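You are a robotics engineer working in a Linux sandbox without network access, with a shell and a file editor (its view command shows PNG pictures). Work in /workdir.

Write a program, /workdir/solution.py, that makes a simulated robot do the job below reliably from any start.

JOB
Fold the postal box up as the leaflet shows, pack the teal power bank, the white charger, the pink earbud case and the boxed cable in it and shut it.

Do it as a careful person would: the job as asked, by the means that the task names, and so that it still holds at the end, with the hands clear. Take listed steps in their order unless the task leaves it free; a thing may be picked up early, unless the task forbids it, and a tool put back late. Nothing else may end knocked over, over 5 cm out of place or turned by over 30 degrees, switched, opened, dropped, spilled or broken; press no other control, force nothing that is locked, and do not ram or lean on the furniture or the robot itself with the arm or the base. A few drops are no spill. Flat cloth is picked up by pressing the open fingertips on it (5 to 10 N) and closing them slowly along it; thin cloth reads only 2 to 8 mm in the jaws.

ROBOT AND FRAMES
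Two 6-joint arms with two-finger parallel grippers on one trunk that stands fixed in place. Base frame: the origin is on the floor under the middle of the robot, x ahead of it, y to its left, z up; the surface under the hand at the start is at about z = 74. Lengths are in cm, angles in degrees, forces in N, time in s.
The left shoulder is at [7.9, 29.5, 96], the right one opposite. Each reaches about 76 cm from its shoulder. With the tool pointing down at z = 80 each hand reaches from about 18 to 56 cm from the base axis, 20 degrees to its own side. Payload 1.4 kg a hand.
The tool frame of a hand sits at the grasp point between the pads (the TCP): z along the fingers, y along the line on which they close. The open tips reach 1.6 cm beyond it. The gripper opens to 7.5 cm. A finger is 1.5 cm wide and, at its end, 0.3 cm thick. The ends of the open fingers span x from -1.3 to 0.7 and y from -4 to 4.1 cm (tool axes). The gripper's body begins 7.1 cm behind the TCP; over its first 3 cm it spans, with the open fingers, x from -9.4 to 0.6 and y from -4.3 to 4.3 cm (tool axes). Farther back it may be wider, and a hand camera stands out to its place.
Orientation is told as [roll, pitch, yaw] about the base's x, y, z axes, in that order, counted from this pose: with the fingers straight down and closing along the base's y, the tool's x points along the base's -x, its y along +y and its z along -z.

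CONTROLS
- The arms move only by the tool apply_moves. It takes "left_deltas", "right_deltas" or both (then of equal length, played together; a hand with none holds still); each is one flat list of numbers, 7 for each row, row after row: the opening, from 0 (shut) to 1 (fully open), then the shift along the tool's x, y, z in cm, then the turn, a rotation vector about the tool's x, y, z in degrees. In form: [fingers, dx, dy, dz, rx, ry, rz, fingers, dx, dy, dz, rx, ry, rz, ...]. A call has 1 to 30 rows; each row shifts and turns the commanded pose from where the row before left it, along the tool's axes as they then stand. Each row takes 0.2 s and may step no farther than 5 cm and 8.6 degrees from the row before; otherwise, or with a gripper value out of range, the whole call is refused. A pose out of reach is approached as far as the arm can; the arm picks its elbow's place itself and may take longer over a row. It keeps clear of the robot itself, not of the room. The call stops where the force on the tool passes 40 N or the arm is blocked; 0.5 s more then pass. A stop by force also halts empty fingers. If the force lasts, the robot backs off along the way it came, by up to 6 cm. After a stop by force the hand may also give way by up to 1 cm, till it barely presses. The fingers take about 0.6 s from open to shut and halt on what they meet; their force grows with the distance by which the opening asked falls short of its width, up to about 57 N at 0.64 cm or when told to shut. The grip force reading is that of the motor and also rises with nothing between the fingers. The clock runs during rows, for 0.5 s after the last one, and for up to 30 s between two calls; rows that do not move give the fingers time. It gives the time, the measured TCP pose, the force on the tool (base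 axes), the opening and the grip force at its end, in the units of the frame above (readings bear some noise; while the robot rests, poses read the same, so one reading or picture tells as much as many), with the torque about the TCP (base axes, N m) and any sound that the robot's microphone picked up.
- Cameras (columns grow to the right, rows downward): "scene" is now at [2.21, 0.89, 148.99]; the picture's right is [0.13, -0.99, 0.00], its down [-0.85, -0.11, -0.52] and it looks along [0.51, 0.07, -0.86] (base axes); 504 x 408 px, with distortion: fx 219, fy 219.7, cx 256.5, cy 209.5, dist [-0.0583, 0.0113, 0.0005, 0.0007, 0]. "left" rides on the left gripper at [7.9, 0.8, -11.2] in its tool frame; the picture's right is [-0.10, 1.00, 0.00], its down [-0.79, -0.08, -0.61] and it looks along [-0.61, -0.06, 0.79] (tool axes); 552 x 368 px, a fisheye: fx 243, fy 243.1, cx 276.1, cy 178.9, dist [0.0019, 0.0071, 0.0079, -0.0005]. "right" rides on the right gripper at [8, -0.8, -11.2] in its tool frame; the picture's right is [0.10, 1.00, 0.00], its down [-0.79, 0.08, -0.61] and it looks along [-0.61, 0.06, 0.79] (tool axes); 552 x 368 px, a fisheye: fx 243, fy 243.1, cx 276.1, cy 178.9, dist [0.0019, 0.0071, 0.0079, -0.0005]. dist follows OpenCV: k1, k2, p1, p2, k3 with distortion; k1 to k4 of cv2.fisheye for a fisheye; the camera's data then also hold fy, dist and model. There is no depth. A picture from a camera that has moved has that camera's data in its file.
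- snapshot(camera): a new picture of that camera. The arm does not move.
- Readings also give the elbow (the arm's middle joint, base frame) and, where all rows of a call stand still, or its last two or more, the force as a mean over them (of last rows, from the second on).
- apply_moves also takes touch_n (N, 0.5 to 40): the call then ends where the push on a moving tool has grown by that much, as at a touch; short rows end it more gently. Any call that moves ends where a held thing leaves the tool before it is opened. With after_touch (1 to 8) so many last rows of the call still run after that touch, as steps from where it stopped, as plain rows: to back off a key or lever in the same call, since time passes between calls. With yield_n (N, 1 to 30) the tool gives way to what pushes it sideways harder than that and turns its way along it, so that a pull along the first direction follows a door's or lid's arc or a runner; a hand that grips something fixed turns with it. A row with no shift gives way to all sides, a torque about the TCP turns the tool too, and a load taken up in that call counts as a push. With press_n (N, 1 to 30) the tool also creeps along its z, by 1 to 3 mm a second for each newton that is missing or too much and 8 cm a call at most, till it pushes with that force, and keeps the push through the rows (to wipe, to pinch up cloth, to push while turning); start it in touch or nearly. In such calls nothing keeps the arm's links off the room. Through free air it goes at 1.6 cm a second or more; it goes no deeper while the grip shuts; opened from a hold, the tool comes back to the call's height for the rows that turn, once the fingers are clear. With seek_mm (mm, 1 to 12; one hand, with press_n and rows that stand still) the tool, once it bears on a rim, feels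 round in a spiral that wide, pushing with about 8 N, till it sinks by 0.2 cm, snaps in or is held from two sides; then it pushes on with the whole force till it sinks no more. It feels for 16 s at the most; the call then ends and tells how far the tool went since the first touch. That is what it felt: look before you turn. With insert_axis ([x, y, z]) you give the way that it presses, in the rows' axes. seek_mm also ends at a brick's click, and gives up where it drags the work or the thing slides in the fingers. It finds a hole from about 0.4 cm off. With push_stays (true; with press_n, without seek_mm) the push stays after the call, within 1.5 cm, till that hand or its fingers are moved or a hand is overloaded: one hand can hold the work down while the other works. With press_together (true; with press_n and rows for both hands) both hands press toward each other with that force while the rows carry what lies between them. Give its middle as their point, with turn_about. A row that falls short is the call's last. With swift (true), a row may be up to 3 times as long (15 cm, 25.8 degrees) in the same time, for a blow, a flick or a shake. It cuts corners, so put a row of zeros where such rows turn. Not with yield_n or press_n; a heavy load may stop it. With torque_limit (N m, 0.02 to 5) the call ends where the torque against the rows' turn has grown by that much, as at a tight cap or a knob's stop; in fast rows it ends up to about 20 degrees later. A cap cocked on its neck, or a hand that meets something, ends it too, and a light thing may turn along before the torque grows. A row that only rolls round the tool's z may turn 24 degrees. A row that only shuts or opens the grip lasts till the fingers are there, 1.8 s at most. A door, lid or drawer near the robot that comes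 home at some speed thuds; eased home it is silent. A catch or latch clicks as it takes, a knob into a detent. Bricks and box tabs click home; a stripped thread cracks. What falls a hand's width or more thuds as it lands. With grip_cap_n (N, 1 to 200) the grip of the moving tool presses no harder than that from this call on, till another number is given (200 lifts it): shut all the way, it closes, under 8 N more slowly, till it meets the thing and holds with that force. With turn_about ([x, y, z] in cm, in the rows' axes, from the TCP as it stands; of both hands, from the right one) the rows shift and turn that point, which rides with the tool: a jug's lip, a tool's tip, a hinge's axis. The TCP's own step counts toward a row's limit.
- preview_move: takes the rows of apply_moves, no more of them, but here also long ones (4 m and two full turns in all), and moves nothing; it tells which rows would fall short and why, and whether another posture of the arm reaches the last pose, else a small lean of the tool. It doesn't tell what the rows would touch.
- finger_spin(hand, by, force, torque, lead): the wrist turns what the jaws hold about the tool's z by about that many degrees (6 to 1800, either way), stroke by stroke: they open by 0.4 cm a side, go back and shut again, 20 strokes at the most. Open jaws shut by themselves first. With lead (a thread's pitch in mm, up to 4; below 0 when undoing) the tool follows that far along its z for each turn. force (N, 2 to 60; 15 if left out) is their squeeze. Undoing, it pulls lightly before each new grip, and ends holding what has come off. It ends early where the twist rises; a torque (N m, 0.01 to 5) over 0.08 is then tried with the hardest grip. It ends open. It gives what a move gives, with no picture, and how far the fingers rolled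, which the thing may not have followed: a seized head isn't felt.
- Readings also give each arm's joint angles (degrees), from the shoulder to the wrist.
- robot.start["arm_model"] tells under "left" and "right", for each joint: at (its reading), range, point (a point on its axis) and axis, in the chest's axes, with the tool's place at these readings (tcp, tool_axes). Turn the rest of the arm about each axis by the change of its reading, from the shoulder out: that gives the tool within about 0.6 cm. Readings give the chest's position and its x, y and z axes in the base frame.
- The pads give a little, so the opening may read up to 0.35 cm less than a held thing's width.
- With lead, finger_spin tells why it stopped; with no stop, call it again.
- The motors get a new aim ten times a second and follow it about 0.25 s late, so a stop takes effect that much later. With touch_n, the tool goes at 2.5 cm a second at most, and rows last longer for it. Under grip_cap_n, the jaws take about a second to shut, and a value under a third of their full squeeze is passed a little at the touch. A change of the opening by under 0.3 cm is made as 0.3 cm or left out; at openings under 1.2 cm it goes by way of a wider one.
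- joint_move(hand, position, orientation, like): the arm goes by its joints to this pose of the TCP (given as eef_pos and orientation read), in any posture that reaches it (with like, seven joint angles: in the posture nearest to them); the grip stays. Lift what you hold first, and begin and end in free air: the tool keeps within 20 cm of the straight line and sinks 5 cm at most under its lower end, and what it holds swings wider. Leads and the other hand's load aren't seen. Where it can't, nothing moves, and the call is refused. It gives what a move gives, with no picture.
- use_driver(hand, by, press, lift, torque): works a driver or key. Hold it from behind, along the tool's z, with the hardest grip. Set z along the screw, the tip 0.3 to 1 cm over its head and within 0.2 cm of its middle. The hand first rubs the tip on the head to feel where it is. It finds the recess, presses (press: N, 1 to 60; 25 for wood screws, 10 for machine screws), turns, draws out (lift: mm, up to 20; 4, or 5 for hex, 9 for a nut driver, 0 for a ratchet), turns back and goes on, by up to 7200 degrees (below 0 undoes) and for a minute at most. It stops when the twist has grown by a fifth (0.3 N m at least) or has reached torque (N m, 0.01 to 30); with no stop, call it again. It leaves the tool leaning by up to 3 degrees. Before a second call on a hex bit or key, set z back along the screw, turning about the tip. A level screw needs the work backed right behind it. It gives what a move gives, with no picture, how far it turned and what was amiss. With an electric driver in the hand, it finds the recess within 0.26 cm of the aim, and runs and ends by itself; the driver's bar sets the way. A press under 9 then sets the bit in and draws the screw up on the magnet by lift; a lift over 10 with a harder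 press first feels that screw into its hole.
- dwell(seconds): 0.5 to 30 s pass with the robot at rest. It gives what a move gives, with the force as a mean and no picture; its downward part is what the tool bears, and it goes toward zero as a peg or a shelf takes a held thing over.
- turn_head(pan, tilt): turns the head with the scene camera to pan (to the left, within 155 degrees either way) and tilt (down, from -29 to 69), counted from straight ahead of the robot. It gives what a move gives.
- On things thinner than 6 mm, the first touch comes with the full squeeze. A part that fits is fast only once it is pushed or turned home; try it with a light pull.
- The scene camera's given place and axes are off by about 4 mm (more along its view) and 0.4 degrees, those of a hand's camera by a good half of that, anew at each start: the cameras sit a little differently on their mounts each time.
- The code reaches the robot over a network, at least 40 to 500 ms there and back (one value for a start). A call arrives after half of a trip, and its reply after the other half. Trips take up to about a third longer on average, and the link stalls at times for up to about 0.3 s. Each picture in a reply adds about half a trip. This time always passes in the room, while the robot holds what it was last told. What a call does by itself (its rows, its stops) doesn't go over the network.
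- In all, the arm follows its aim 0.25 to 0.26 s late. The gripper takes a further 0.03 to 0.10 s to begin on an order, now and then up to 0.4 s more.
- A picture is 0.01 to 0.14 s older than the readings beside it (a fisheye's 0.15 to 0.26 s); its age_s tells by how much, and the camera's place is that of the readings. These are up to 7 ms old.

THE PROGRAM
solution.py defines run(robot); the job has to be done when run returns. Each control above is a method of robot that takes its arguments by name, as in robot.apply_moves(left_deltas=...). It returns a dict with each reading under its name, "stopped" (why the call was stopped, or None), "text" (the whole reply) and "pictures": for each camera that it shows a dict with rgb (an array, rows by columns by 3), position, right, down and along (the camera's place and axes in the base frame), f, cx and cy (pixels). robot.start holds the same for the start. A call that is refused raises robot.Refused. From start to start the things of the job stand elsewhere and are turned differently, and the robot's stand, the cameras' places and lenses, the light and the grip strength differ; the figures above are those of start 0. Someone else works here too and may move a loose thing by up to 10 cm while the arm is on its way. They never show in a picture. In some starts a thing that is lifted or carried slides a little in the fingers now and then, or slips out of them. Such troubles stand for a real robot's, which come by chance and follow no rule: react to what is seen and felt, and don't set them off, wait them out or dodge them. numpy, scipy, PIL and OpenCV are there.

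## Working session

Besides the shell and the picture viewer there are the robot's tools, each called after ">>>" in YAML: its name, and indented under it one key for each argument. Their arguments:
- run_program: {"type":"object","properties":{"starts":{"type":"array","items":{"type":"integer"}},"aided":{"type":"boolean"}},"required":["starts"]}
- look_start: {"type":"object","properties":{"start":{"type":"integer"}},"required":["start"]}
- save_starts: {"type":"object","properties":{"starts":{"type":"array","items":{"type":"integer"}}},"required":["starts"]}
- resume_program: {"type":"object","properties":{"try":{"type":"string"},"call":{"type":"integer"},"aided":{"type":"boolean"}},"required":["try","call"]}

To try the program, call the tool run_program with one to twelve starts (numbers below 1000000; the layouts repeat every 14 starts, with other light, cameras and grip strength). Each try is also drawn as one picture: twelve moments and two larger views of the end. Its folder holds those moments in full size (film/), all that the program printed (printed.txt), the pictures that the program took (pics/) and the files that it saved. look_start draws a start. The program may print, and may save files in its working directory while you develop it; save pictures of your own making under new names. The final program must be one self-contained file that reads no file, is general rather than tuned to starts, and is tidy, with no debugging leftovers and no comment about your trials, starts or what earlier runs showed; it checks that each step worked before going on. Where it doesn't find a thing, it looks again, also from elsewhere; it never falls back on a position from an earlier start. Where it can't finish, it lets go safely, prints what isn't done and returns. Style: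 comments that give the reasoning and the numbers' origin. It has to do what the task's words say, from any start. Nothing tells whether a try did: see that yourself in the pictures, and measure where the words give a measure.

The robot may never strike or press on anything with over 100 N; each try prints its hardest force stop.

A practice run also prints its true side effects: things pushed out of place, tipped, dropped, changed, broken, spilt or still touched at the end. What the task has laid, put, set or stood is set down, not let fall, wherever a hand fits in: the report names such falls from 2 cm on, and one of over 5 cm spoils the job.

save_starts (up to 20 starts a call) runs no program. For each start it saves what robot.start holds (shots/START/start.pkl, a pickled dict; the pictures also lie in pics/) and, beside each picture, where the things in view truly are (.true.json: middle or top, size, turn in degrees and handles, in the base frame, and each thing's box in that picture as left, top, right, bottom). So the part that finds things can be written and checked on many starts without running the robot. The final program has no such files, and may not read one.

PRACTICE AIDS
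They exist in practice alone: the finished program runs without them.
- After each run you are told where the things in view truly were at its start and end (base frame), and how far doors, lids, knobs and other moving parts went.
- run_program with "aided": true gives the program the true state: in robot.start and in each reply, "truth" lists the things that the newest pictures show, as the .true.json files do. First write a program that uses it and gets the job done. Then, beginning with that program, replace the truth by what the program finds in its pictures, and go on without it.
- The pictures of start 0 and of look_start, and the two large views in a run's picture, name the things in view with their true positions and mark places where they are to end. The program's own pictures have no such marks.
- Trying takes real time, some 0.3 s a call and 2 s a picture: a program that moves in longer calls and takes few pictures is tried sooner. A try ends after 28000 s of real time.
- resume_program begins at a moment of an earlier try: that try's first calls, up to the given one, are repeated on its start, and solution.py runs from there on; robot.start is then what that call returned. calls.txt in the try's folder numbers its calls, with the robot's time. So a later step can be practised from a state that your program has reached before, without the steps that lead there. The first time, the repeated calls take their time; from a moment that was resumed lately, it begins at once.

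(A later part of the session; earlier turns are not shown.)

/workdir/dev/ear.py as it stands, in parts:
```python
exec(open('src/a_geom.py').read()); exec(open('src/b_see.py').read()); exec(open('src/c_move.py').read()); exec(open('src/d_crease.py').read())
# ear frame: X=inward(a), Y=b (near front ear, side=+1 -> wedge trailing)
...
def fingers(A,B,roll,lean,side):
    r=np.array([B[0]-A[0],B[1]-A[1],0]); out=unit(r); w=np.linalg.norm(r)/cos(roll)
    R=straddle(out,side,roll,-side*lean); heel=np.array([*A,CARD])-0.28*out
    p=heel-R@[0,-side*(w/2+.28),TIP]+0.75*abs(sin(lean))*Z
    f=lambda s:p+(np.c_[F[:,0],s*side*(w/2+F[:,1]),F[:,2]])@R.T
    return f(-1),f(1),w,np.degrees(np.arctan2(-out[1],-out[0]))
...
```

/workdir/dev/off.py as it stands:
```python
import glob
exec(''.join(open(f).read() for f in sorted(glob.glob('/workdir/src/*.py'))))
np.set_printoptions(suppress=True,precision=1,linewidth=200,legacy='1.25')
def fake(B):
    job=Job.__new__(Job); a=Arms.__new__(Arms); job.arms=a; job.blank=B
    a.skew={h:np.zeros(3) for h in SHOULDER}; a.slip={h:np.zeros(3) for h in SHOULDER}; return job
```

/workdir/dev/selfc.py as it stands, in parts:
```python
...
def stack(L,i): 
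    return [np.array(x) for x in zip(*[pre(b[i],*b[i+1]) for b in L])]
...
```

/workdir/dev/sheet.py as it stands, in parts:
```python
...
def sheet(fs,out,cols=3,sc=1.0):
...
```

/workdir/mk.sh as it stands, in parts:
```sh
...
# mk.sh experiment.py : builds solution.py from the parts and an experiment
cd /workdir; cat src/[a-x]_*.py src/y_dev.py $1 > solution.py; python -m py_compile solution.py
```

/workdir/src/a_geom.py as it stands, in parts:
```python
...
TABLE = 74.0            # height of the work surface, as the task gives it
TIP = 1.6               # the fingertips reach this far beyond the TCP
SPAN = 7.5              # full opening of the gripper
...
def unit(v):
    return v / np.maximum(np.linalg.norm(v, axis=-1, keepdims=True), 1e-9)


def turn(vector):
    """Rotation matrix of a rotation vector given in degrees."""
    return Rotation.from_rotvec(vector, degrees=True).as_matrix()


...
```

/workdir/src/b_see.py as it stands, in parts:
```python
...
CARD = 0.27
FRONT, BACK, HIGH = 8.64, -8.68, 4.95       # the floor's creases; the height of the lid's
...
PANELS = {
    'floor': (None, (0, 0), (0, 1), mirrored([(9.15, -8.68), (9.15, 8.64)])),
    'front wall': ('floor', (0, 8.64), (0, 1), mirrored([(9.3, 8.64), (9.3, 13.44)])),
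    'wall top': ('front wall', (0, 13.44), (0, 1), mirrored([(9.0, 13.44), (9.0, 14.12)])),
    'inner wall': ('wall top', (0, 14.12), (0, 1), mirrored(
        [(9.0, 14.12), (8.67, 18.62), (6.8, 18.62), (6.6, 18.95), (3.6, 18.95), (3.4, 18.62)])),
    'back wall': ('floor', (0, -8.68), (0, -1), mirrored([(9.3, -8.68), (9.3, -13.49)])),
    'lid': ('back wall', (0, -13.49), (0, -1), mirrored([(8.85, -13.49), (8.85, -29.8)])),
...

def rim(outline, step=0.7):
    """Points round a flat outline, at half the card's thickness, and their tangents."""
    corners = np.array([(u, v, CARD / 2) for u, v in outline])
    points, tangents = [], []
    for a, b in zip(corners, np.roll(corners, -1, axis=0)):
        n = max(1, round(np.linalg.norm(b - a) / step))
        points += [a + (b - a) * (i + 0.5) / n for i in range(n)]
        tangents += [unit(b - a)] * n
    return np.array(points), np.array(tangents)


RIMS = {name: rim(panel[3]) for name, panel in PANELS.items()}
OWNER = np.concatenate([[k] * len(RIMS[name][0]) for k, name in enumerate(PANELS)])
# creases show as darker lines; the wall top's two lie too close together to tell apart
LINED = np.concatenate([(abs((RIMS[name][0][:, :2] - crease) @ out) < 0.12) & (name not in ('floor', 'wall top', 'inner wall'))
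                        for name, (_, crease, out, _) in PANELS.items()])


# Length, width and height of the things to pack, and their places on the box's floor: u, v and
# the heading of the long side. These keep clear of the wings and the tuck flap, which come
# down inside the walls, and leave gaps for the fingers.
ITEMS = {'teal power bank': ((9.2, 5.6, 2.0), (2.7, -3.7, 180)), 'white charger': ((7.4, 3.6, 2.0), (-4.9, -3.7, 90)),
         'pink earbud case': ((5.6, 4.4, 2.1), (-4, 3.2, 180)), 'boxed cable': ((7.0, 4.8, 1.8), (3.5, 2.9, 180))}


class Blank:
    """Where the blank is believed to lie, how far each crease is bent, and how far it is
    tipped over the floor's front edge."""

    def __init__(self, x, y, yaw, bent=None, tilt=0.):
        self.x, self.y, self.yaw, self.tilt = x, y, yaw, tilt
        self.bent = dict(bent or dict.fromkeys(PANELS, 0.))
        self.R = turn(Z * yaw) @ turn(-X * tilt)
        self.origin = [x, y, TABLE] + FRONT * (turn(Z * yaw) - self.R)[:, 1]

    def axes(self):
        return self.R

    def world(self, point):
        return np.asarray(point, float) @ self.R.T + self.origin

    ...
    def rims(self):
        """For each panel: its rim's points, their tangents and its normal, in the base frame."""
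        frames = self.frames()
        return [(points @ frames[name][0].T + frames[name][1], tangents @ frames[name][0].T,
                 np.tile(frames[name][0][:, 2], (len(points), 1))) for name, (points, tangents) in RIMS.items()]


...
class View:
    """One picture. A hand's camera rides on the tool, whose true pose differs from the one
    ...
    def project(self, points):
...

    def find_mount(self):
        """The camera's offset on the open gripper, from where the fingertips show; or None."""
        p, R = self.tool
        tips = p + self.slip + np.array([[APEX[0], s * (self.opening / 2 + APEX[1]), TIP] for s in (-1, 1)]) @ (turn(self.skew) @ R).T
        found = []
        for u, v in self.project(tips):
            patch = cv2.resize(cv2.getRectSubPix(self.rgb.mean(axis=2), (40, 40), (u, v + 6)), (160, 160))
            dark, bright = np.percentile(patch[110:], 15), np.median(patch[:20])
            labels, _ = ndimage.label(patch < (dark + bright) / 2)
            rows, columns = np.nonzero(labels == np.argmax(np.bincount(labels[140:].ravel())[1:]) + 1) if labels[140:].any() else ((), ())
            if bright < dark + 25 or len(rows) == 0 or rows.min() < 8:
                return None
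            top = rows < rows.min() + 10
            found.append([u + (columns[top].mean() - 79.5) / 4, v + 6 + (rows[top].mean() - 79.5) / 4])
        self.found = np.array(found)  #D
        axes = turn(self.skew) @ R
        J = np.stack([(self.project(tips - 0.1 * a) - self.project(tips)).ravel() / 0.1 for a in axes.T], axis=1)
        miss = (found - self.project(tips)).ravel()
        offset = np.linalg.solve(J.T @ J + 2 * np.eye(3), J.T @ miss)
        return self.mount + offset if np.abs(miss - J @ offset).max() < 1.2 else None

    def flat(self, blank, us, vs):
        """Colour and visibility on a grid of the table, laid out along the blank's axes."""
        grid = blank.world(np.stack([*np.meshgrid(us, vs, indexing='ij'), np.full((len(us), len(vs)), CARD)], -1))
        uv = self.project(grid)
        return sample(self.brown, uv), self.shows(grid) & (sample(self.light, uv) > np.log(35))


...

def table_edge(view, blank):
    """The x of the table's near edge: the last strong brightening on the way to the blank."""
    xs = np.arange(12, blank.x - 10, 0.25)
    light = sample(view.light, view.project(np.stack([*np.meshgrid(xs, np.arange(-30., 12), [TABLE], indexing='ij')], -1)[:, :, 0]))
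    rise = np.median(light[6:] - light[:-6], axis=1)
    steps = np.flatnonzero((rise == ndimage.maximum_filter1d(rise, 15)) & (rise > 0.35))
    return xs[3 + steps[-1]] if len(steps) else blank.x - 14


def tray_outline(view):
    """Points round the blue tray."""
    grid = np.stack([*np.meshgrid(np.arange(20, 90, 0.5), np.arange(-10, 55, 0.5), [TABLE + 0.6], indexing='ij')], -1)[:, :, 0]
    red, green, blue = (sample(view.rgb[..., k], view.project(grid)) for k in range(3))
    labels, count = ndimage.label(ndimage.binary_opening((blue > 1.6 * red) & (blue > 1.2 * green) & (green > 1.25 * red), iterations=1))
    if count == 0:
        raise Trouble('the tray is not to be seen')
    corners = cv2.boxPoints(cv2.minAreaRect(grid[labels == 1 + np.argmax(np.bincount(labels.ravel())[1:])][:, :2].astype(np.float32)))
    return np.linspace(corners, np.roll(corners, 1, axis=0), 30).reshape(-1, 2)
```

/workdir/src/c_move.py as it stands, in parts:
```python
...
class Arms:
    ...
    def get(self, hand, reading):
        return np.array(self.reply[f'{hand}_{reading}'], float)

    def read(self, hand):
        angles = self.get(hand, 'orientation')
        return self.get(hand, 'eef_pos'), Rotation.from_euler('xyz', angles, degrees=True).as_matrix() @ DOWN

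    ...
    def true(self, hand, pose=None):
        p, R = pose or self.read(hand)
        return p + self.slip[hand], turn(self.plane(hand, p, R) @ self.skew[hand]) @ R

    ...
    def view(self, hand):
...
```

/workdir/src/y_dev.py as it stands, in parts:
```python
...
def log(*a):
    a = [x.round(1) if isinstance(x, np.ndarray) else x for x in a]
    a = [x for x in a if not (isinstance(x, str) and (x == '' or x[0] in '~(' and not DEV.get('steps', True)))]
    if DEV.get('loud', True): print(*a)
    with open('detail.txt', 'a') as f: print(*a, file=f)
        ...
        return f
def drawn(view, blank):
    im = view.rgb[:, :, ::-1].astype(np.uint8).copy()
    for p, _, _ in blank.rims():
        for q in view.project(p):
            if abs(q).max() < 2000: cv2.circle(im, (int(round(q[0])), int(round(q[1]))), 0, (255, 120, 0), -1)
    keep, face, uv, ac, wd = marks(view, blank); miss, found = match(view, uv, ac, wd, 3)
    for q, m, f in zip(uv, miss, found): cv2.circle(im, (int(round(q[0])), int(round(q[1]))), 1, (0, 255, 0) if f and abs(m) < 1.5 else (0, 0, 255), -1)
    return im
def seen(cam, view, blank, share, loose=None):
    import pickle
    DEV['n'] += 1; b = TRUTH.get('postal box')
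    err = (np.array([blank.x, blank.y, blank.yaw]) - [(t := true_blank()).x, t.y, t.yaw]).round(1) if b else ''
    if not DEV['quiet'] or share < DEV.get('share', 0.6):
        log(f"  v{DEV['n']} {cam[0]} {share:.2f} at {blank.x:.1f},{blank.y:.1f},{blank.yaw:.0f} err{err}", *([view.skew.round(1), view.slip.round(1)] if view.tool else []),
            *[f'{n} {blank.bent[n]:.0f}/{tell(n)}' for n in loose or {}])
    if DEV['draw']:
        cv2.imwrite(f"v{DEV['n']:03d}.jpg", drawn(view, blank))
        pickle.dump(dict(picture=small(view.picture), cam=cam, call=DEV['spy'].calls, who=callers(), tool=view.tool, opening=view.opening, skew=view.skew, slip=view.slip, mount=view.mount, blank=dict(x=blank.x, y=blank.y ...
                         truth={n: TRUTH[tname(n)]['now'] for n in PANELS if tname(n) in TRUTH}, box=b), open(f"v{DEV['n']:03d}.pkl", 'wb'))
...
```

View /workdir/tmp/o.png

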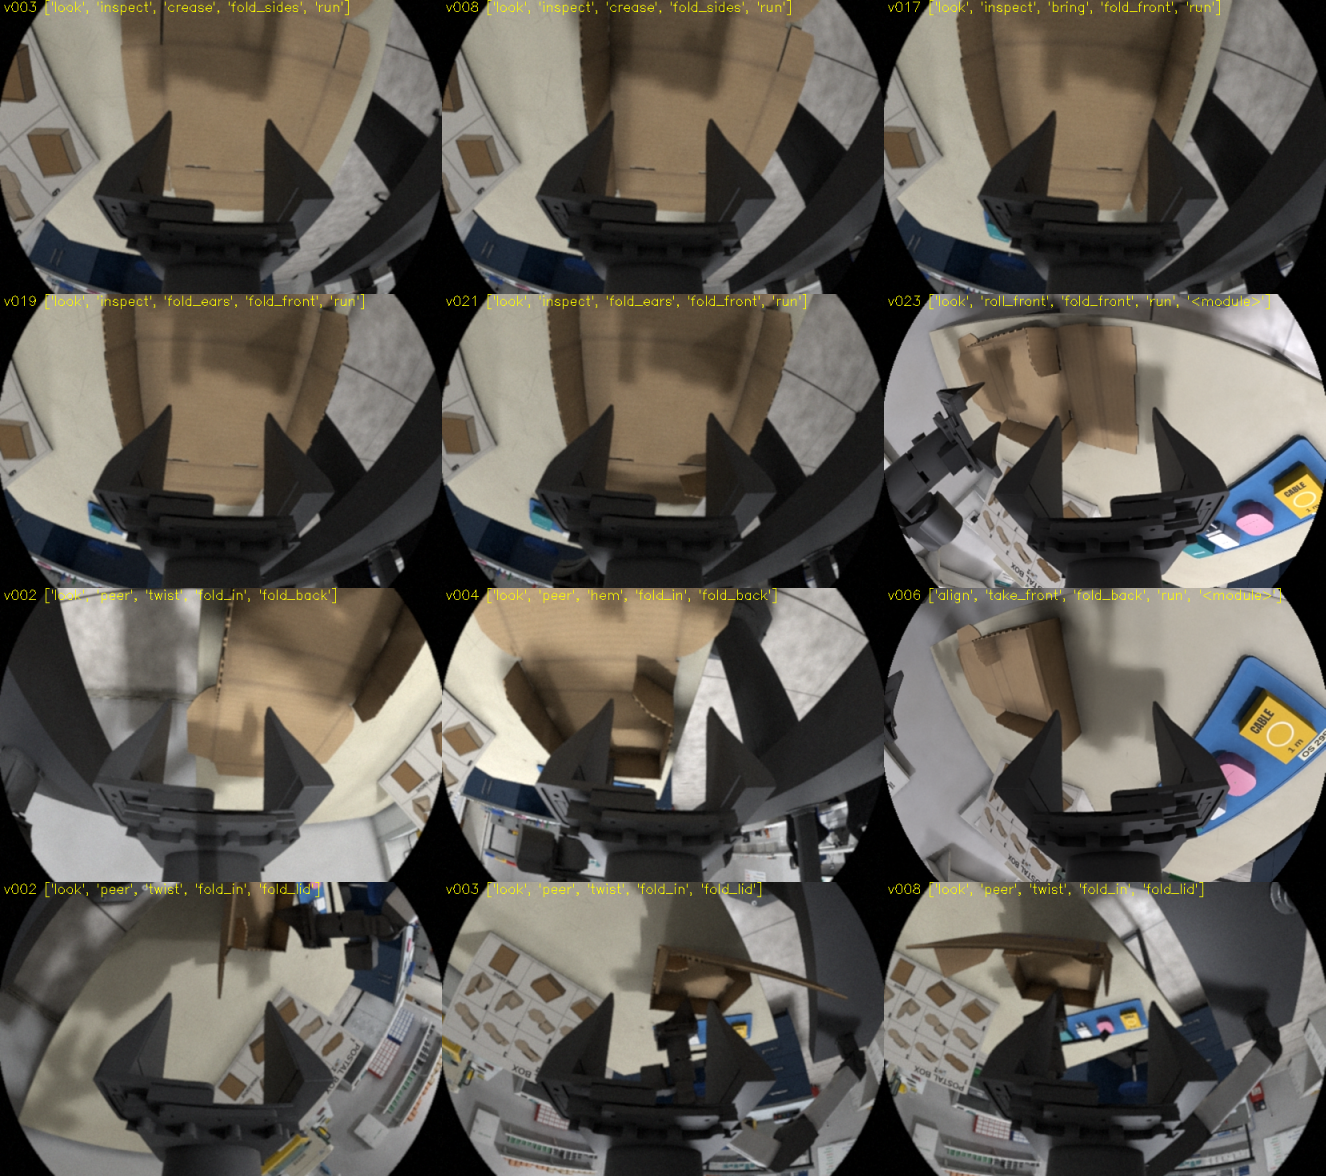

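```bash
cd /workdir; cat > dev/data.py <<'P'
import pickle,glob,cv2,numpy as np
def load(f):
    r=pickle.load(open(f,'rb')); p=dict(r['picture'])
    if np.asarray(p['rgb']).ndim<3: p['rgb']=cv2.imdecode(p['rgb'],1)
    r['picture']=p; return r
P
cat > tmp/c.py <<'P'
exec(open('/workdir/dev/off.py').read()); exec(open('/workdir/dev/data.py').read())
np.set_printoptions(precision=2)
for d in ['082_start0','082_start11','082_start2','082_start6','082_start8','082_start9','081_start13','081_start5','084_start9','091_start9','095_start9']:
    fs=sorted(glob.glob(f'runs/{d}/v*.pkl'))
    for f in [fs[0],fs[1],fs[len(fs)//2],fs[-1]]:
        r=load(f); v=View(r['picture'],r['tool'],r['opening'],r['skew'],r['slip'],r['mount']); B=Blank(**r['blank'])
        m=np.zeros(v.light.shape,np.uint8)
        for p,_,_ in B.rims(): cv2.fillPoly(m,[np.round(v.project(p)).astype(np.int32)],1)
        L=np.log(cv2.GaussianBlur(v.rgb,(0,0),1.2)+2); a=L[...,0]-L[...,1]; b=L[...,1]-L[...,2]
        ok=np.ones_like(m,bool)
        if v.tool: ok[150:]=False
        ins=ndimage.binary_erosion(m,iterations=3)&ok&(a>0.08); out=ndimage.binary_dilation(m,iterations=14)&~ndimage.binary_dilation(m,iterations=5)&ok&(v.light>4)
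        q=lambda x:np.percentile(x,[2,50,98]) if x.size else 0
        print(d[4:],f[-7:-4],r['cam'][0],'card',q(a[ins]),q(b[ins]),np.exp(q(v.light[ins])).round(),'out',q(a[out]),q(b[out]),np.exp(np.median(v.light[out])).round())
P
python tmp/c.py
```

```text
start0 001 s card [0.13 0.16 0.17] [0.26 0.31 0.33] [110. 135. 145.] out [-0.01  0.03  0.05] [0.04 0.16 0.2 ] 167.0
start0 002 r card [0.15 0.17 0.2 ] [0.3  0.33 0.37] [ 57. 106. 126.] out [0.03 0.04 0.05] [0.15 0.17 0.18] 146.0
start0 013 r card [0.15 0.19 0.24] [0.31 0.34 0.43] [ 40.  71. 114.] out [0.03 0.04 0.04] [0.15 0.17 0.18] 134.0
start0 025 r card [0.15 0.18 0.23] [0.3  0.33 0.41] [ 47.  89. 140.] out [0.03 0.04 0.04] [0.15 0.16 0.17] 169.0
start11 001 s card [0.12 0.2  0.21] [0.14 0.29 0.31] [ 53. 124. 131.] out [0.02 0.07 0.16] [0.03 0.14 0.2 ] 159.0
start11 002 r card [0.21 0.22 0.24] [0.3  0.33 0.36] [ 60. 104. 119.] out [0.07 0.08 0.09] [0.15 0.17 0.2 ] 146.0
start11 013 r card [0.21 0.22 0.26] [0.3  0.33 0.38] [ 50.  73. 118.] out [0.07 0.08 0.09] [0.15 0.17 0.19] 147.0
start11 024 r card [0.21 0.22 0.28] [0.3  0.33 0.4 ] [ 44.  70. 115.] out [0.07 0.08 0.09] [0.15 0.17 0.2 ] 143.0
start2 001 s card [0.17 0.2  0.21] [0.22 0.27 0.3 ] [ 75. 119. 127.] out [0.02 0.06 0.2 ] [-0.03  0.13  0.26] 137.0
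start2 002 r card [0.17 0.2  0.22] [0.25 0.28 0.34] [ 54. 107. 131.] out [0.05 0.06 0.07] [0.11 0.13 0.14] 158.0
start2 012 r card [0.18 0.2  0.28] [0.26 0.29 0.42] [ 37. 109. 131.] out [0.05 0.06 0.08] [0.06 0.13 0.15] 141.0
start2 023 r card [0.17 0.2  0.28] [0.25 0.28 0.41] [ 42. 121. 145.] out [0.05 0.06 0.08] [0.07 0.13 0.15] 154.0
start6 001 s card [0.14 0.19 0.2 ] [0.17 0.28 0.3 ] [ 58. 124. 133.] out [-0.23  0.06  0.11] [-0.2   0.14  0.18] 151.0
start6 002 r card [0.16 0.18 0.2 ] [0.26 0.29 0.33] [ 61. 111. 133.] out [0.03 0.04 0.05] [0.05 0.13 0.15] 169.0
start6 014 r card [0.16 0.18 0.2 ] [0.26 0.29 0.31] [ 70.  97. 130.] out [0.03 0.04 0.06] [0.09 0.14 0.16] 164.0
start6 026 r card [0.15 0.17 0.19] [0.26 0.28 0.31] [ 77. 121. 142.] out [0.01 0.04 0.07] [0.02 0.13 0.15] 182.0
start8 001 s card [0.16 0.18 0.21] [0.28 0.32 0.35] [ 73. 120. 129.] out [0.01 0.05 0.09] [0.04 0.16 0.2 ] 168.0
start8 002 r card [0.14 0.16 0.17] [0.28 0.31 0.35] [41. 69. 82.] out [-0.01  0.    0.02] [0.04 0.13 0.18] 100.0
start8 013 r card [0.13 0.16 0.23] [0.28 0.32 0.45] [27. 46. 75.] out [-0.    0.01  0.02] [0.13 0.14 0.17] 94.0
start8 025 r card [0.13 0.16 0.24] [0.28 0.32 0.45] [30. 52. 85.] out [-0.    0.01  0.02] [0.13 0.14 0.17] 107.0
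start9 001 s card [0.12 0.15 0.16] [0.17 0.22 0.24] [101. 126. 135.] out [0.01 0.02 0.04] [0.06 0.08 0.11] 163.0
start9 002 r card [0.14 0.16 0.19] [0.22 0.25 0.29] [ 68. 115. 137.] out [0.02 0.03 0.04] [0.09 0.1  0.14] 164.0
start9 025 r card [0.15 0.17 0.27] [0.22 0.26 0.42] [ 43.  86. 120.] out [0.02 0.03 0.04] [0.09 0.1  0.13] 148.0
start9 048 r card [0.15 0.17 0.25] [0.22 0.26 0.39] [ 44.  72. 114.] out [0.02 0.03 0.04] [0.02 0.1  0.12] 138.0
start13 001 s card [0.17 0.18 0.19] [0.24 0.26 0.28] [58. 92. 99.] out [0.03 0.04 0.05] [0.06 0.12 0.14] 118.0
start13 002 r card [0.16 0.17 0.19] [0.22 0.25 0.3 ] [ 49.  93. 115.] out [0.02 0.03 0.04] [0.08 0.11 0.13] 134.0
start13 006 r card [0.16 0.17 0.19] [0.23 0.25 0.3 ] [ 52.  99. 121.] out [0.03 0.03 0.05] [0.04 0.11 0.12] 128.0
start13 010 r card [0.16 0.17 0.2 ] [0.23 0.26 0.31] [ 49.  81. 109.] out [0.02 0.03 0.05] [0.1  0.11 0.12] 120.0
start5 001 s card [0.12 0.17 0.17] [0.23 0.31 0.32] [ 60. 124. 131.] out [-0.12  0.03  0.09] [-0.05  0.16  0.2 ] 159.0
start5 002 r card [0.17 0.18 0.19] [0.28 0.31 0.33] [ 68. 113. 130.] out [0.03 0.04 0.05] [0.14 0.16 0.18] 162.0
start5 007 r card [0.17 0.18 0.19] [0.28 0.31 0.33] [ 61.  91. 126.] out [0.03 0.04 0.04] [0.14 0.16 0.18] 159.0
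start5 012 r card [0.17 0.18 0.19] [0.28 0.31 0.34] [ 57.  98. 117.] out [0.03 0.04 0.05] [0.08 0.15 0.18] 134.0
start9 001 s card [0.12 0.15 0.16] [0.17 0.22 0.24] [101. 126. 135.] out [0.01 0.02 0.04] [0.06 0.08 0.11] 163.0
start9 002 r card [0.14 0.16 0.19] [0.22 0.25 0.29] [ 68. 113. 137.] out [0.02 0.02 0.04] [0.09 0.1  0.13] 166.0
start9 013 r card [0.15 0.17 0.21] [0.23 0.26 0.31] [ 57.  87. 130.] out [0.02 0.03 0.04] [0.02 0.1  0.12] 172.0
start9 024 r card [0.15 0.18 0.23] [0.22 0.27 0.35] [ 38.  75. 126.] out [0.01 0.03 0.03] [0.02 0.09 0.11] 170.0
start9 001 l card [0.16 0.18 0.25] [0.2  0.23 0.39] [ 39. 120. 131.] out [0.01 0.04 0.07] [-0.03  0.1   0.13] 107.0
start9 002 r card [0.14 0.18 0.24] [0.21 0.27 0.37] [ 23.  95. 164.] out [0.01 0.03 0.04] [0.02 0.11 0.15] 152.0
start9 006 l card [0.17 0.18 0.25] [0.2  0.23 0.39] [ 40. 107. 125.] out [0.01 0.04 0.08] [-0.03  0.1   0.13] 105.0
start9 011 r card [0.09 0.23 0.35] [0.14 0.37 0.54] [ 20.  46. 143.] out [-0.52  0.02  0.18] [-0.33  0.06  0.27] 142.0
start9 001 l card [0.17 0.18 0.25] [0.21 0.23 0.38] [ 41. 109. 128.] out [0.01 0.04 0.07] [-0.03  0.1   0.12] 102.0
start9 002 r card [0.15 0.21 0.37] [0.21 0.32 0.62] [ 16.  46. 121.] out [-0.5   0.03  0.06] [-0.39  0.1   0.18] 150.0
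start9 006 r card [0.13 0.16 0.35] [0.19 0.25 0.56] [ 18.  97. 139.] out [-0.51  0.02  0.14] [-0.39  0.08  0.22] 118.0
start9 011 r card [0.14 0.21 0.38] [0.16 0.33 0.57] [  6.  43. 124.] out [-0.41  0.03  0.07] [-0.34  0.1   0.17] 150.0
```

```bash
cd /workdir; cp -r src src_097; python - <<'P'
s=open('src/b_see.py').read()
head=s[:s.index('def rim(outline')]
mount=s[s.index('    def find_mount(self):'):s.index('    def flat(self, blank')]
new=head+'''def rim(outline, step=0.7):
    """Points round a flat outline, at half the card's thickness, and their tangents."""
    corners = np.array([(u, v, CARD / 2) for u, v in outline])
    points, tangents = [], []
    for a, b in zip(corners, np.roll(corners, -1, axis=0)):
        n = max(1, round(np.linalg.norm(b - a) / step))
        points += [a + (b - a) * (i + 0.5) / n for i in range(n)]
        tangents += [unit(b - a)] * n
    return np.array(points), np.array(tangents)


RIMS = {name: rim(panel[3]) for name, panel in PANELS.items()}
OWNER = np.concatenate([[name] * len(RIMS[name][0]) for name in PANELS])
SPLITS = np.flatnonzero(OWNER[1:] != OWNER[:-1]) + 1
# a crease counts once, with its flap; the wall top's two lie too close together to tell apart
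CREASED = np.concatenate([abs((RIMS[name][0][:, :2] - crease) @ out) < 0.12 for name, (_, crease, out, _) in PANELS.items()])
DOUBLE = np.isin(OWNER, ('floor', 'wall top')) | CREASED & (OWNER == 'inner wall') | np.concatenate([
    np.any([(distance.cdist(RIMS[name][0], RIMS[flap][0]).min(axis=1) < 0.45) for flap in PANELS if PANELS[flap][0] == name]
           + [0 * RIMS[name][0][:, 0]], axis=0) for name in PANELS])

# Length, width and height of the things to pack, and their places on the box's floor: u, v and
# the heading of the long side. These keep clear of the wings and the tuck flap, which come
# down inside the walls, and leave gaps for the fingers.
ITEMS = {'teal power bank': ((9.2, 5.6, 2.0), (2.7, -3.7, 180)), 'white charger': ((7.4, 3.6, 2.0), (-4.9, -3.7, 90)),
         'pink earbud case': ((5.6, 4.4, 2.1), (-4, 3.2, 180)), 'boxed cable': ((7.0, 4.8, 1.8), (3.5, 2.9, 180))}


def about(axis, angle):
    return turn(np.multiply.outer(angle, axis))


class Blank:
    """Where the blank is believed to lie, how far each crease is bent, and how far it is
    tipped over the floor's front edge. With arrays for numbers it is many guesses at once."""

    def __init__(self, x, y, yaw, bent=None, tilt=0.):
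        self.x, self.y, self.yaw, self.tilt = x, y, yaw, tilt
        self.bent = dict(bent or dict.fromkeys(PANELS, 0.))
        self.R = about(Z, yaw) @ about(-X, tilt)
        self.origin = np.stack([x, y, TABLE + 0 * x], -1) + FRONT * (about(Z, yaw) - self.R)[..., 1]

    def axes(self):
        return self.R

    def world(self, point):
        return np.asarray(point, float) @ self.R.T + self.origin

    def local(self, point):
        return (point - self.origin) @ self.R

    def frames(self):
        """For each panel, the turn and shift that take flat coordinates to the base frame."""
        frames = {None: (self.R, self.origin)}
        for name, (parent, crease, out, _) in PANELS.items():
            R, t = frames[parent]
            pivot, bend = np.array([*crease, CARD / 2]), about([out[1], -out[0], 0], self.bent[name])
            frames[name] = (R @ bend, t + (R @ (pivot - bend @ pivot)[..., None])[..., 0])
        return frames

    def rims(self):
        """The points of all panels' rims, their tangents and the panels' normals, in the base frame."""
        frames, parts = self.frames(), []
        for name, (points, tangents) in RIMS.items():
            R, t = frames[name][0].swapaxes(-1, -2), frames[name][1][..., None, :]
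            parts.append((points @ R + t, tangents @ R, (0 * points + Z) @ R))
        return [np.concatenate(part, axis=-2) for part in zip(*parts)]

    def hides(self, eye, points):
        """Whether some panel stands between the eye and each point."""
        hidden, frames = np.zeros(len(points), bool), self.frames()
        for name, panel in PANELS.items():
            R, t = frames[name]
            start, rays = (eye - t) @ R, (points - eye) @ R
            share = (CARD / 2 - start[2]) / (rays[:, 2] + 1e-9)
            hit, corners = start[:2] + share[:, None] * rays[:, :2], cv2.convexHull(np.float32(panel[3]))[:, 0]
            inward = unit(np.roll(corners, -1, axis=0) - corners)[:, ::-1] * [-1, 1]
            hidden |= ((share > 0) & ((1 - share) * abs(rays[:, 2]) > 0.2)
                       & (np.sum((hit[:, None] - corners) * inward, axis=2).min(axis=1) > -0.1))
        return hidden


# ---------------------------------------------------------------- pictures

APEX = (0.46, 0.19)      # where a fingertip's point shows: tool x, and y beyond the pad
COARSE = 4               # pixels to a cell where whole silhouettes are compared


def sample(image, uv, order=1):
    return ndimage.map_coordinates(image, [uv[..., 1], uv[..., 0]], order=order)


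def grid(xs, ys, z):
    return np.stack(np.meshgrid(xs, ys, [z], indexing='ij'), -1)[:, :, 0].astype(float)


class View:
    """One picture. A hand's camera rides on the tool, whose true pose differs from the one
    read by a turn `skew` (degrees) about the TCP and a shift `slip` (cm); the camera sits
    `mount` (cm, tool axes) off its given place. `tints` gathers the table's colour as this
    camera renders it."""

    def __init__(self, picture, tints, tool=None, opening=SPAN, skew=(0, 0, 0), slip=(0, 0, 0), mount=(0, 0, 0)):
        self.picture, self.tool, self.opening = picture, tool, opening
        self.skew, self.slip, self.mount = (np.array(v, float) for v in (skew, slip, mount))
        self.rgb = np.asarray(picture['rgb'], np.float32)
        log = np.log(cv2.GaussianBlur(self.rgb, (0, 0), 0.9) + 2)
        self.light, self.open = log.mean(axis=2), self.open_pixels()
        # log(red / green) and log(green / blue) ignore shadows
        red, yellow = log[..., 0] - log[..., 1], log[..., 1] - log[..., 2]
        uv = self.project(grid(np.arange(33, 57), np.arange(-36, 37), TABLE))
        spots = np.array([sample(image, uv, 0) for image in (red, yellow, self.light, self.open)]).reshape(4, -1).T
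        spots = spots[(abs(spots[:, 0] - 0.04) < 0.07) & (abs(spots[:, 1] - 0.135) < 0.085) & (spots[:, 2] > 4) & (spots[:, 3] > 0)]
        if len(spots) > 80:
            tints.append(np.median(spots[:, :2], axis=0))
        tint = np.median(tints, axis=0) if tints else (0.04, 0.135)
        self.red, self.yellow = red - tint[0], yellow - tint[1]
        # lit card lies 0.14 and 0.16 from the table, shaded card up to thrice as far the same way
        astray = abs(self.yellow - 1.25 * self.red)
        self.card = (np.clip((self.red + self.yellow - 0.04) / 0.22, 0, 1) * np.clip(3 - 10 * astray, 0, 1)
                     * np.clip(3 * (self.light - np.log(12)), 0, 1))
        # what is dark and not brown may be a gripper in front of the card, and tells nothing
        self.clear = np.maximum(self.card, np.clip(2.5 * (self.light - np.log(48)), 0, 1) * (astray < 0.3)) * self.open

    def camera(self):
        axes = np.array([self.picture[k] for k in ('right', 'down', 'along')], float).T
        place = np.array(self.picture['position'], float)
        if self.tool is None:
            return place, axes
        E = turn(self.skew)
        return self.tool[0] + self.slip + E @ (place - self.tool[0] + self.tool[1] @ self.mount), E @ axes

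    def project(self, points):
        place, axes = self.camera()
        c, k = self.picture, self.picture['dist']
        x, y, z = np.moveaxis((points - place[..., None, :]) @ axes, -1, 0)
        if c['model'] == 'fisheye':
            r = np.maximum(np.hypot(x, y), 1e-9)
            angle = np.arctan2(r, z)
            a2 = np.minimum(angle**2, 2.)
            gain = angle / r * (1 + a2 * (k[0] + a2 * (k[1] + a2 * (k[2] + a2 * k[3]))))
            x, y = x * gain, y * gain
        else:
            x, y = x / np.maximum(z, 1.), y / np.maximum(z, 1.)
            r2 = np.minimum(x * x + y * y, 4.)
            gain = 1 + r2 * (k[0] + r2 * (k[1] + r2 * k[4]))
            x, y = (x * gain + 2 * k[2] * x * y + k[3] * (r2 + 2 * x * x),
                    y * gain + k[2] * (r2 + 2 * y * y) + 2 * k[3] * x * y)
        return np.stack([c['f'] * x + c['cx'], c['fy'] * y + c['cy']], axis=-1)

    def on_tool(self, points):
        return self.tool[0] + self.slip + np.array(points, float) @ (turn(self.skew) @ self.tool[1]).T

    def open_pixels(self):
        """1 where the picture shows the room, 0 on its border and on the camera's own gripper."""
        mask = np.zeros(self.rgb.shape[:2], np.float32)
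        mask[3:-3, 3:-3] = 1
        if self.tool is not None:
            rows, columns = np.indices(mask.shape) - np.array([self.picture['cy'], self.picture['cx']])[:, None, None]
            mask[(np.hypot(rows, columns) > 266) | (rows > 66) & (abs(columns) < 160)] = 0
            for side in (-1, 1):
                # a finger is a wedge that grows from its tip to 10 cm by 2 cm at its root
                wedge = [(x, side * (self.opening / 2 + y), TIP + 0.15 - depth) for depth in (0, 2, 5, 9)
                         for x in (0.9, -0.2 - depth) for y in (-0.15, 0.5 + 0.22 * depth)]
                cv2.fillConvexPoly(mask, cv2.convexHull(np.int32(self.project(self.on_tool(wedge)).round())), 0)
        return mask

'''+mount.replace("        p, R = self.tool\n        tips = p + self.slip + np.array([[APEX[0], s * (self.opening / 2 + APEX[1]), TIP] for s in (-1, 1)]) @ (turn(self.skew) @ R).T\n","        tips = self.on_tool([[APEX[0], s * (self.opening / 2 + APEX[1]), TIP] for s in (-1, 1)])\n").replace("        self.found = np.array(found)  #D\n","").replace("axes = turn(self.skew) @ R\n","axes = turn(self.skew) @ self.tool[1]\n").rstrip()+'''


def silhouette(uv, shape, scale=1):
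    """The pixels that the panels cover, given those of their rims' points."""
    mask = np.zeros(shape, np.uint8)
    for part in np.split(np.int32(16 * ((uv + 0.5) / scale - 0.5)), SPLITS):
        cv2.fillPoly(mask, [part], 1, shift=4)
    return mask


class Marks:
    """The rim points that a picture should show, of all panels or those `named`: on the
    silhouette, as an edge against other card, or as the line of a flat crease."""

    def __init__(self, view, blank, named=None):
        (points, tangents, normals), eye = blank.rims(), view.camera()[0]
        uv = view.project(points)
        covered = silhouette(uv, view.light.shape)
        keep = np.flatnonzero(~DOUBLE & np.isin(OWNER, named or OWNER) & (sample(view.open, uv, 0) > 0))
        keep = keep[~blank.hides(eye, points[keep])]
        points, tangents, normals, uv = points[keep], tangents[keep], normals[keep], uv[keep]
        along = view.project(points + 0.7 * tangents) - uv
        across = unit(along)[:, ::-1] * [1, -1]
        ahead, behind = (np.any([sample(covered, uv + k * s * across, 0) for k in (4, 7)], axis=0) for s in (1, -1))
        across *= np.where(ahead, -1, 1)[:, None]
        outer = ~ahead | ~behind
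        thick = np.sum((view.project(points + normals * CARD / 2) - uv) * across, axis=1)
        width = abs(np.sum((view.project(points + 0.45 * np.cross(normals, tangents)) - uv) * across, axis=1))
        flat = ~outer & CREASED[keep] & np.array([abs(blank.bent[name]) < 12 for name in OWNER[keep]], bool)
        # a silhouette runs along the card's outermost face; a sheet seen edge-on shows both
        face = np.where(outer, np.sign(thick), np.where(CREASED[keep], np.sign(np.sum((eye - points) * normals, axis=1)), 0))
        both = np.flatnonzero(~ahead & ~behind)
        order = np.r_[np.flatnonzero(~flat | (width > 2.2)), both]
        flip = np.r_[np.ones(len(order) - len(both)), -np.ones(len(both))]
        self.view, self.index, self.outer, self.line = view, keep[order], outer[order], (width * flat)[order]
        self.face, self.across = face[order] * flip, across[order] * flip[:, None]
        self.uv = uv[order] + (thick[order] * face[order])[:, None] * self.across
        # crowded marks, as on an edge seen end-on, say no more than one every few pixels
        self.weight = np.minimum(np.linalg.norm(along, axis=1) / 7, 1)[order] * np.where(self.outer, 1, 0.5)

    def offsets(self, blank):
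        """How far along their normals the marks move for other guesses."""
        points, _, normals = (part[..., self.index, :] for part in blank.rims())
        return np.sum((self.view.project(points + normals * self.face[:, None] * CARD / 2) - self.uv) * self.across, axis=-1)

    def match(self, reach):
        """How far along its normal each mark finds its edge or line, and how clearly (0 to 1);
        the latter is NaN where something dark is in the way."""
        offsets, normal = np.arange(-reach, reach + 1.), self.across[:, None]

        def profile(image, beside=0.):
            path = self.uv[:, None] + (np.arange(-reach - 3, reach + 4.) + beside)[..., None] * normal
            values = np.mean([sample(image, path + t * normal[..., ::-1] * [1, -1]) for t in (-2, 0, 2)], axis=0)
            threes = (values[:, :-2] + values[:, 1:-1] + values[:, 2:]) / 3
            return threes[:, :-4], values[:, 3:-3], threes[:, 4:]

        card, light, clear = (profile(image) for image in (self.view.card, self.view.light, self.view.clear))
        left, right = (profile(self.view.light, s * self.line[:, None])[1] for s in (-1, 1))
        # a crease is some 6 % darker than the card on both sides, a wall 25 % or more
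        groove = 16 * ((left + right) / 2 - light[1] - 0.3 * abs(left - right))
        inner = np.where(self.line[:, None] > 0, groove * (groove < 3), 4 * abs(light[0] - light[2]))
        step = np.where(self.outer[:, None], (card[0] - card[2]) * np.minimum(2 * clear[2], 1), inner * (np.minimum(card[0], card[2]) > 0.6))
        at = np.argmax(np.minimum(step, 0.7 + 0.1 * step) * (1 - 0.4 * (offsets / reach)**2), axis=1)
        near = np.clip(at[:, None] + np.arange(-2, 3), 0, 2 * reach)
        top = np.take_along_axis(step, near, axis=1)
        weight = np.maximum(top - 0.6 * top.max(axis=1, keepdims=True), 1e-6)
        sure = np.clip(2.5 * top.max(axis=1) - 0.6, 0, 1)
        blocked = (sure < 0.5) & (np.minimum(clear[0], clear[2])[:, reach] < 0.4)
        return np.sum(weight * near, axis=1) / weight.sum(axis=1) - reach, np.where(blocked, np.nan, sure)

    def agreement(self):
        """The weight of the marks that lie on their edges, and of those that could."""
        miss, sure = self.match(3)
        return np.nansum(self.weight * sure / (1 + (miss / 2)**4)), np.sum(self.weight[~np.isnan(sure)])


class Fit:
    """The blank as one picture shows it. `doubt` says how far each number of the `guess` may
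    be off: 'place' (cm), 'yaw', 'tilt', the hand's 'skew' (degrees) and 'slip' (cm), and
    the creases by their names. All of these are searched and fitted together."""

    def __init__(self, view, guess, doubt):
        doubt = {'place': 1.5, 'yaw': 3, 'tilt': 0, 'skew': 1.5, 'slip': 0.3, **doubt}
        self.view, self.guess, self.names = view, guess, [name for name in PANELS if doubt.get(name)]
        self.start = np.array([guess.x, guess.y, guess.yaw, guess.tilt, *view.skew, *view.slip, *(guess.bent[n] for n in self.names)])
        self.spread = np.array([doubt[k] for k in ['place'] * 2 + ['yaw', 'tilt'] + ['skew'] * 3 + ['slip'] * 3 + self.names], float)
        shape = np.array(view.card.shape[::-1]) // COARSE
        self.votes = cv2.resize(view.clear * (2 * view.card - 1), shape, interpolation=cv2.INTER_AREA)
        self.apart = ndimage.distance_transform_edt((view.card < 0.5) & (view.clear > 0.4))
        self.best = None
        for seed in (None, 1, 2, 3):
            z = np.zeros(len(self.start)) if seed is None else self.search(np.random.default_rng(seed), 0.7 + 0.5 * seed)
            z, _ = self.refine(z, (9, 5))
            for k in np.flatnonzero(self.spread[10:] > 7):
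                z = self.scan(z, 10 + k)
            z, blur = self.refine(z, (6, 4, 3))
            on, of = Marks(view, self.apply(z)).agreement()
            score = 1.4 * on - 0.4 * of + self.overlap(z[None])[0]
            if self.best is None or score > self.best[0]:
                self.best = score, z, blur, on / max(of, 15)
            if seed and self.best[3] > 0.7:
                break
        _, z, blur, self.share = self.best
        self.blank, self.unsure = self.apply(z), dict(zip(self.names, (blur * self.spread)[10:]))

    def apply(self, z):
        """Set the view, and give the blank, that are `z` doubts away from the guess."""
        x = self.start + z * self.spread
        self.view.skew, self.view.slip = x[..., 4:7], x[..., 7:10]
        return Blank(*x.T[:3], {**self.guess.bent, **dict(zip(self.names, x.T[10:]))}, x.T[3])

    def overlap(self, zs):
        """How well guesses explain the picture's card: by the area they cover and, as a sheet
        seen edge-on has none, by how close their rims keep to it."""
        uvs = self.view.project(self.apply(zs).rims()[0])
        area = np.array([self.votes[silhouette(uv, self.votes.shape, COARSE) > 0].sum() for uv in uvs])
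        stray = np.minimum(sample(self.apart, uvs[:, ~DOUBLE], 0), 12).sum(axis=1)
        return area / 6 - stray / 40 - 3 * np.log(1 + zs**2 / 2).sum(axis=1)

    def search(self, random, scale):
        """Draw guesses, each round about the best of the last (the cross-entropy method)."""
        mean, cover = np.zeros(len(self.start)), scale**2 * np.eye(len(self.start))
        for _ in range(12):
            zs = random.multivariate_normal(mean, cover, 64) * (self.spread > 0)
            best = zs[np.argsort(-self.overlap(zs))[:10]]
            cover, mean = 0.45 * cover + 0.55 * np.cov(best.T) + 0.3 * np.outer(*[best.mean(axis=0) - mean] * 2), best.mean(axis=0)
        return mean

    def scan(self, z, k):
        """Try one crease at all angles that the doubt allows."""
        name, zs = self.names[k - 10], np.tile(z, (1 + int(5 * self.spread[k] / 3), 1))
        zs[:, k] = np.linspace(-2.5, 2.5, len(zs))
        moved = [name]
        for other in PANELS:
            moved += [other] * (PANELS[other][0] in moved)
        edges = np.array([Marks(self.view, self.apply(trial), moved).agreement() for trial in zs]) @ [1.4, -0.4]
        return zs[np.argmax(edges + self.overlap(zs))]

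    def refine(self, z, reaches):
        """Pull the marks onto the picture's edges. Also gives what is left of each doubt."""
        for reach in reaches:
            marks = Marks(self.view, self.apply(z))
            miss, sure = marks.match(reach)
            moves = marks.offsets(self.apply(z + 0.02 * np.eye(len(z) + 1, len(z))))
            J, step = (moves[:-1] - moves[-1]).T / 0.02, 0 * z
            for scale in np.array([0.6, 0.4, 0.3, 0.3, 0.3]) * reach + 0.6:
                # neighbours err alike, so a mark counts as if it were good to 1.5 pixels only
                weight = marks.weight * np.nan_to_num(sure) / (1 + ((miss - J @ step) / scale)**2)**2 / 1.5**2
                prior = 1 / (1 + (z + step)**2 / 4)
                normal = J.T @ (J * weight[:, None]) + np.diag(prior)
                step = np.linalg.solve(normal, J.T @ (weight * miss) - prior * z)
            z = z + step
        return z, np.sqrt(np.diag(np.linalg.inv(normal)))


'''+s[s.index('def table_edge'):]
new=new.replace("np.stack([*np.meshgrid(xs, np.arange(-30., 12), [TABLE], indexing='ij')], -1)[:, :, 0]","grid(xs, np.arange(-30, 12), TABLE)")
new=new.replace("    grid = np.stack([*np.meshgrid(np.arange(20, 90, 0.5), np.arange(-10, 55, 0.5), [TABLE + 0.6], indexing='ij')], -1)[:, :, 0]","    spots = grid(np.arange(20, 90, 0.5), np.arange(-10, 55, 0.5), TABLE + 0.6)").replace("view.project(grid))","view.project(spots))").replace("grid[labels","spots[labels")
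open('src/b_see.py','w').write(new)
s=open('src/y_dev.py').read()
a=s.index('def drawn'); b=s.index('def seen')
s=s[:a]+'''def drawn(view, blank):
    im = view.rgb[:, :, ::-1].astype(np.uint8).copy()
    m = Marks(view, blank); miss, sure = m.match(3)
    for q, d, f, o in zip(m.uv, miss, sure, m.outer):
        cv2.circle(im, (int(round(q[0])), int(round(q[1]))), 1, (255, 0, 255) if np.isnan(f) else ((0, 255, 0) if o else (255, 255, 0)) if f > 0.4 and abs(d) < 2 else (0, 0, 255), -1)
    return im
'''+s[b:]
open('src/y_dev.py','w').write(s)
P
cat > dev/tv.py <<'P'
# tv.py mode files : fits recorded views from perturbed guesses
exec(open('/workdir/dev/off.py').read()); exec(open('/workdir/dev/data.py').read())
import sys,time,os
sys.path.insert(0,'/workdir/dev'); from sheet import sheet
amp=float(sys.argv[1]); ims=[]; rng=np.random.default_rng(int(os.environ.get('SEED',0))); T={}; E=[]
for f in sys.argv[2:]:
    r=load(f)
    if r['cam']=='scene': continue
    tints=T.setdefault((f.split('_start')[1].split('/')[0],r['cam']),[])
    v=View(r['picture'],tints,r['tool'],r['opening'],r['skew']+amp*rng.normal(0,1.2,3),r['slip'],r['mount'])
    b=r['blank']; bent={**b['bent'],**r['truth']}; true=dict(bent); names=list(r['loose'] or {})
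    doubt={n:2 for n in PANELS if bent[n]>12}
    if bent['back wall']>12: doubt.update({'back wall':6,'lid':4})
    if b.get('tilt',0): doubt['tilt']=3
    for n in names: doubt[n]=18; bent[n]+=amp*rng.normal(0,14)
    if bent['back wall']>12: bent['back wall']+=amp*rng.normal(0,5)
    G=Blank(b['x']+amp*rng.normal(0,1.5),b['y']+amp*rng.normal(0,1.5),b['yaw']+amp*rng.normal(0,3),bent,b.get('tilt',0)+amp*rng.normal(0,2)*(b.get('tilt',0)>0))
    t=time.time(); F=Fit(v,G,doubt); t=time.time()-t; B=F.blank
    R0=Blank(b['x'],b['y'],b['yaw'],None,b.get('tilt',0))
    d=B.local(r['tool'][0]+v.slip)-R0.local(r['tool'][0]+r['slip'])
    err=[B.bent[n]-true[n] for n in names]
    bad=np.abs(d).max()>0.6 or any(abs(e)>4 for e in err) or F.share<0.6
    E.append([*d,err[0] if err else 0,F.share,t])
    if bad or os.environ.get('ALL'):
        print(f[5:-4],f'{F.share:.2f} {t:.1f}s',d,f"yaw{B.yaw-b['yaw']:.1f}",*[f'{n} {B.bent[n]:.0f}/{true[n]:.0f}~{F.unsure[n]:.1f}' for n in F.names if n in names or abs(B.bent[n]-true[n])>4])
        im=drawn(v,B); cv2.putText(im,f[5:-4],(4,14),0,0.55,(0,255,255),1); ims.append(im)
E=np.array(E); np.set_printoptions(precision=2); print(len(E),'median',np.median(E,axis=0),'mad',np.median(abs(E-np.median(E,axis=0)),axis=0))
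if ims: sheet(ims[:12],'/workdir/tmp/o.png',3,0.85)
P
ALL=1 python dev/tv.py 1 runs/084_start9/v0{03,08,17,19,21,23}.pkl runs/091_start9/v00{2,4,6}.pkl runs/095_start9/v00{2,3,8}.pkl
```

```text
084_start9/v003 0.89 0.4s [ 0.1 -0.  -0.1] yaw1.4 far side -5/0~1.8
084_start9/v008 0.84 0.4s [0.1 0.  0. ] yaw-1.2 far side 74/75~0.9
084_start9/v017 0.87 0.4s [ 0.2 -0.1 -0.1] yaw-0.3 near side 79/78~1.1
084_start9/v019 0.85 0.4s [ 0.1 -0.  -0.1] yaw-1.4 near side 79/78~1.1
084_start9/v021 0.83 0.4s [ 0.1 -0.  -0.1] yaw0.6 far side 78/77~1.0
084_start9/v023 0.83 0.2s [-0.1 -0.  -0.1] yaw1.3
091_start9/v002 0.85 0.4s [-0.1 -0.   0. ] yaw1.6 near back ear -1/-0~0.7
091_start9/v004 0.76 0.4s [ 0.2 -0.2  0.2] yaw-0.5 near back ear 10/51~1.0
091_start9/v006 0.93 0.2s [ 0.1 -0.2  0. ] yaw0.7
095_start9/v002 0.78 0.3s [0.  0.6 0.6] yaw2.4 back wall 41/35~2.0 lid 3/8~2.0 far wing -1/0~1.7
095_start9/v003 0.76 0.4s [ 0.5 -0.5 -1.6] yaw0.5 far wing 78/83~1.9
095_start9/v008 0.81 0.4s [0.2 0.3 0.3] yaw0.1 near wing 82/84~1.3
12 median [ 0.11 -0.03 -0.02 -0.95  0.84  0.36] mad [0.06 0.04 0.09 1.4  0.03 0.01]
```

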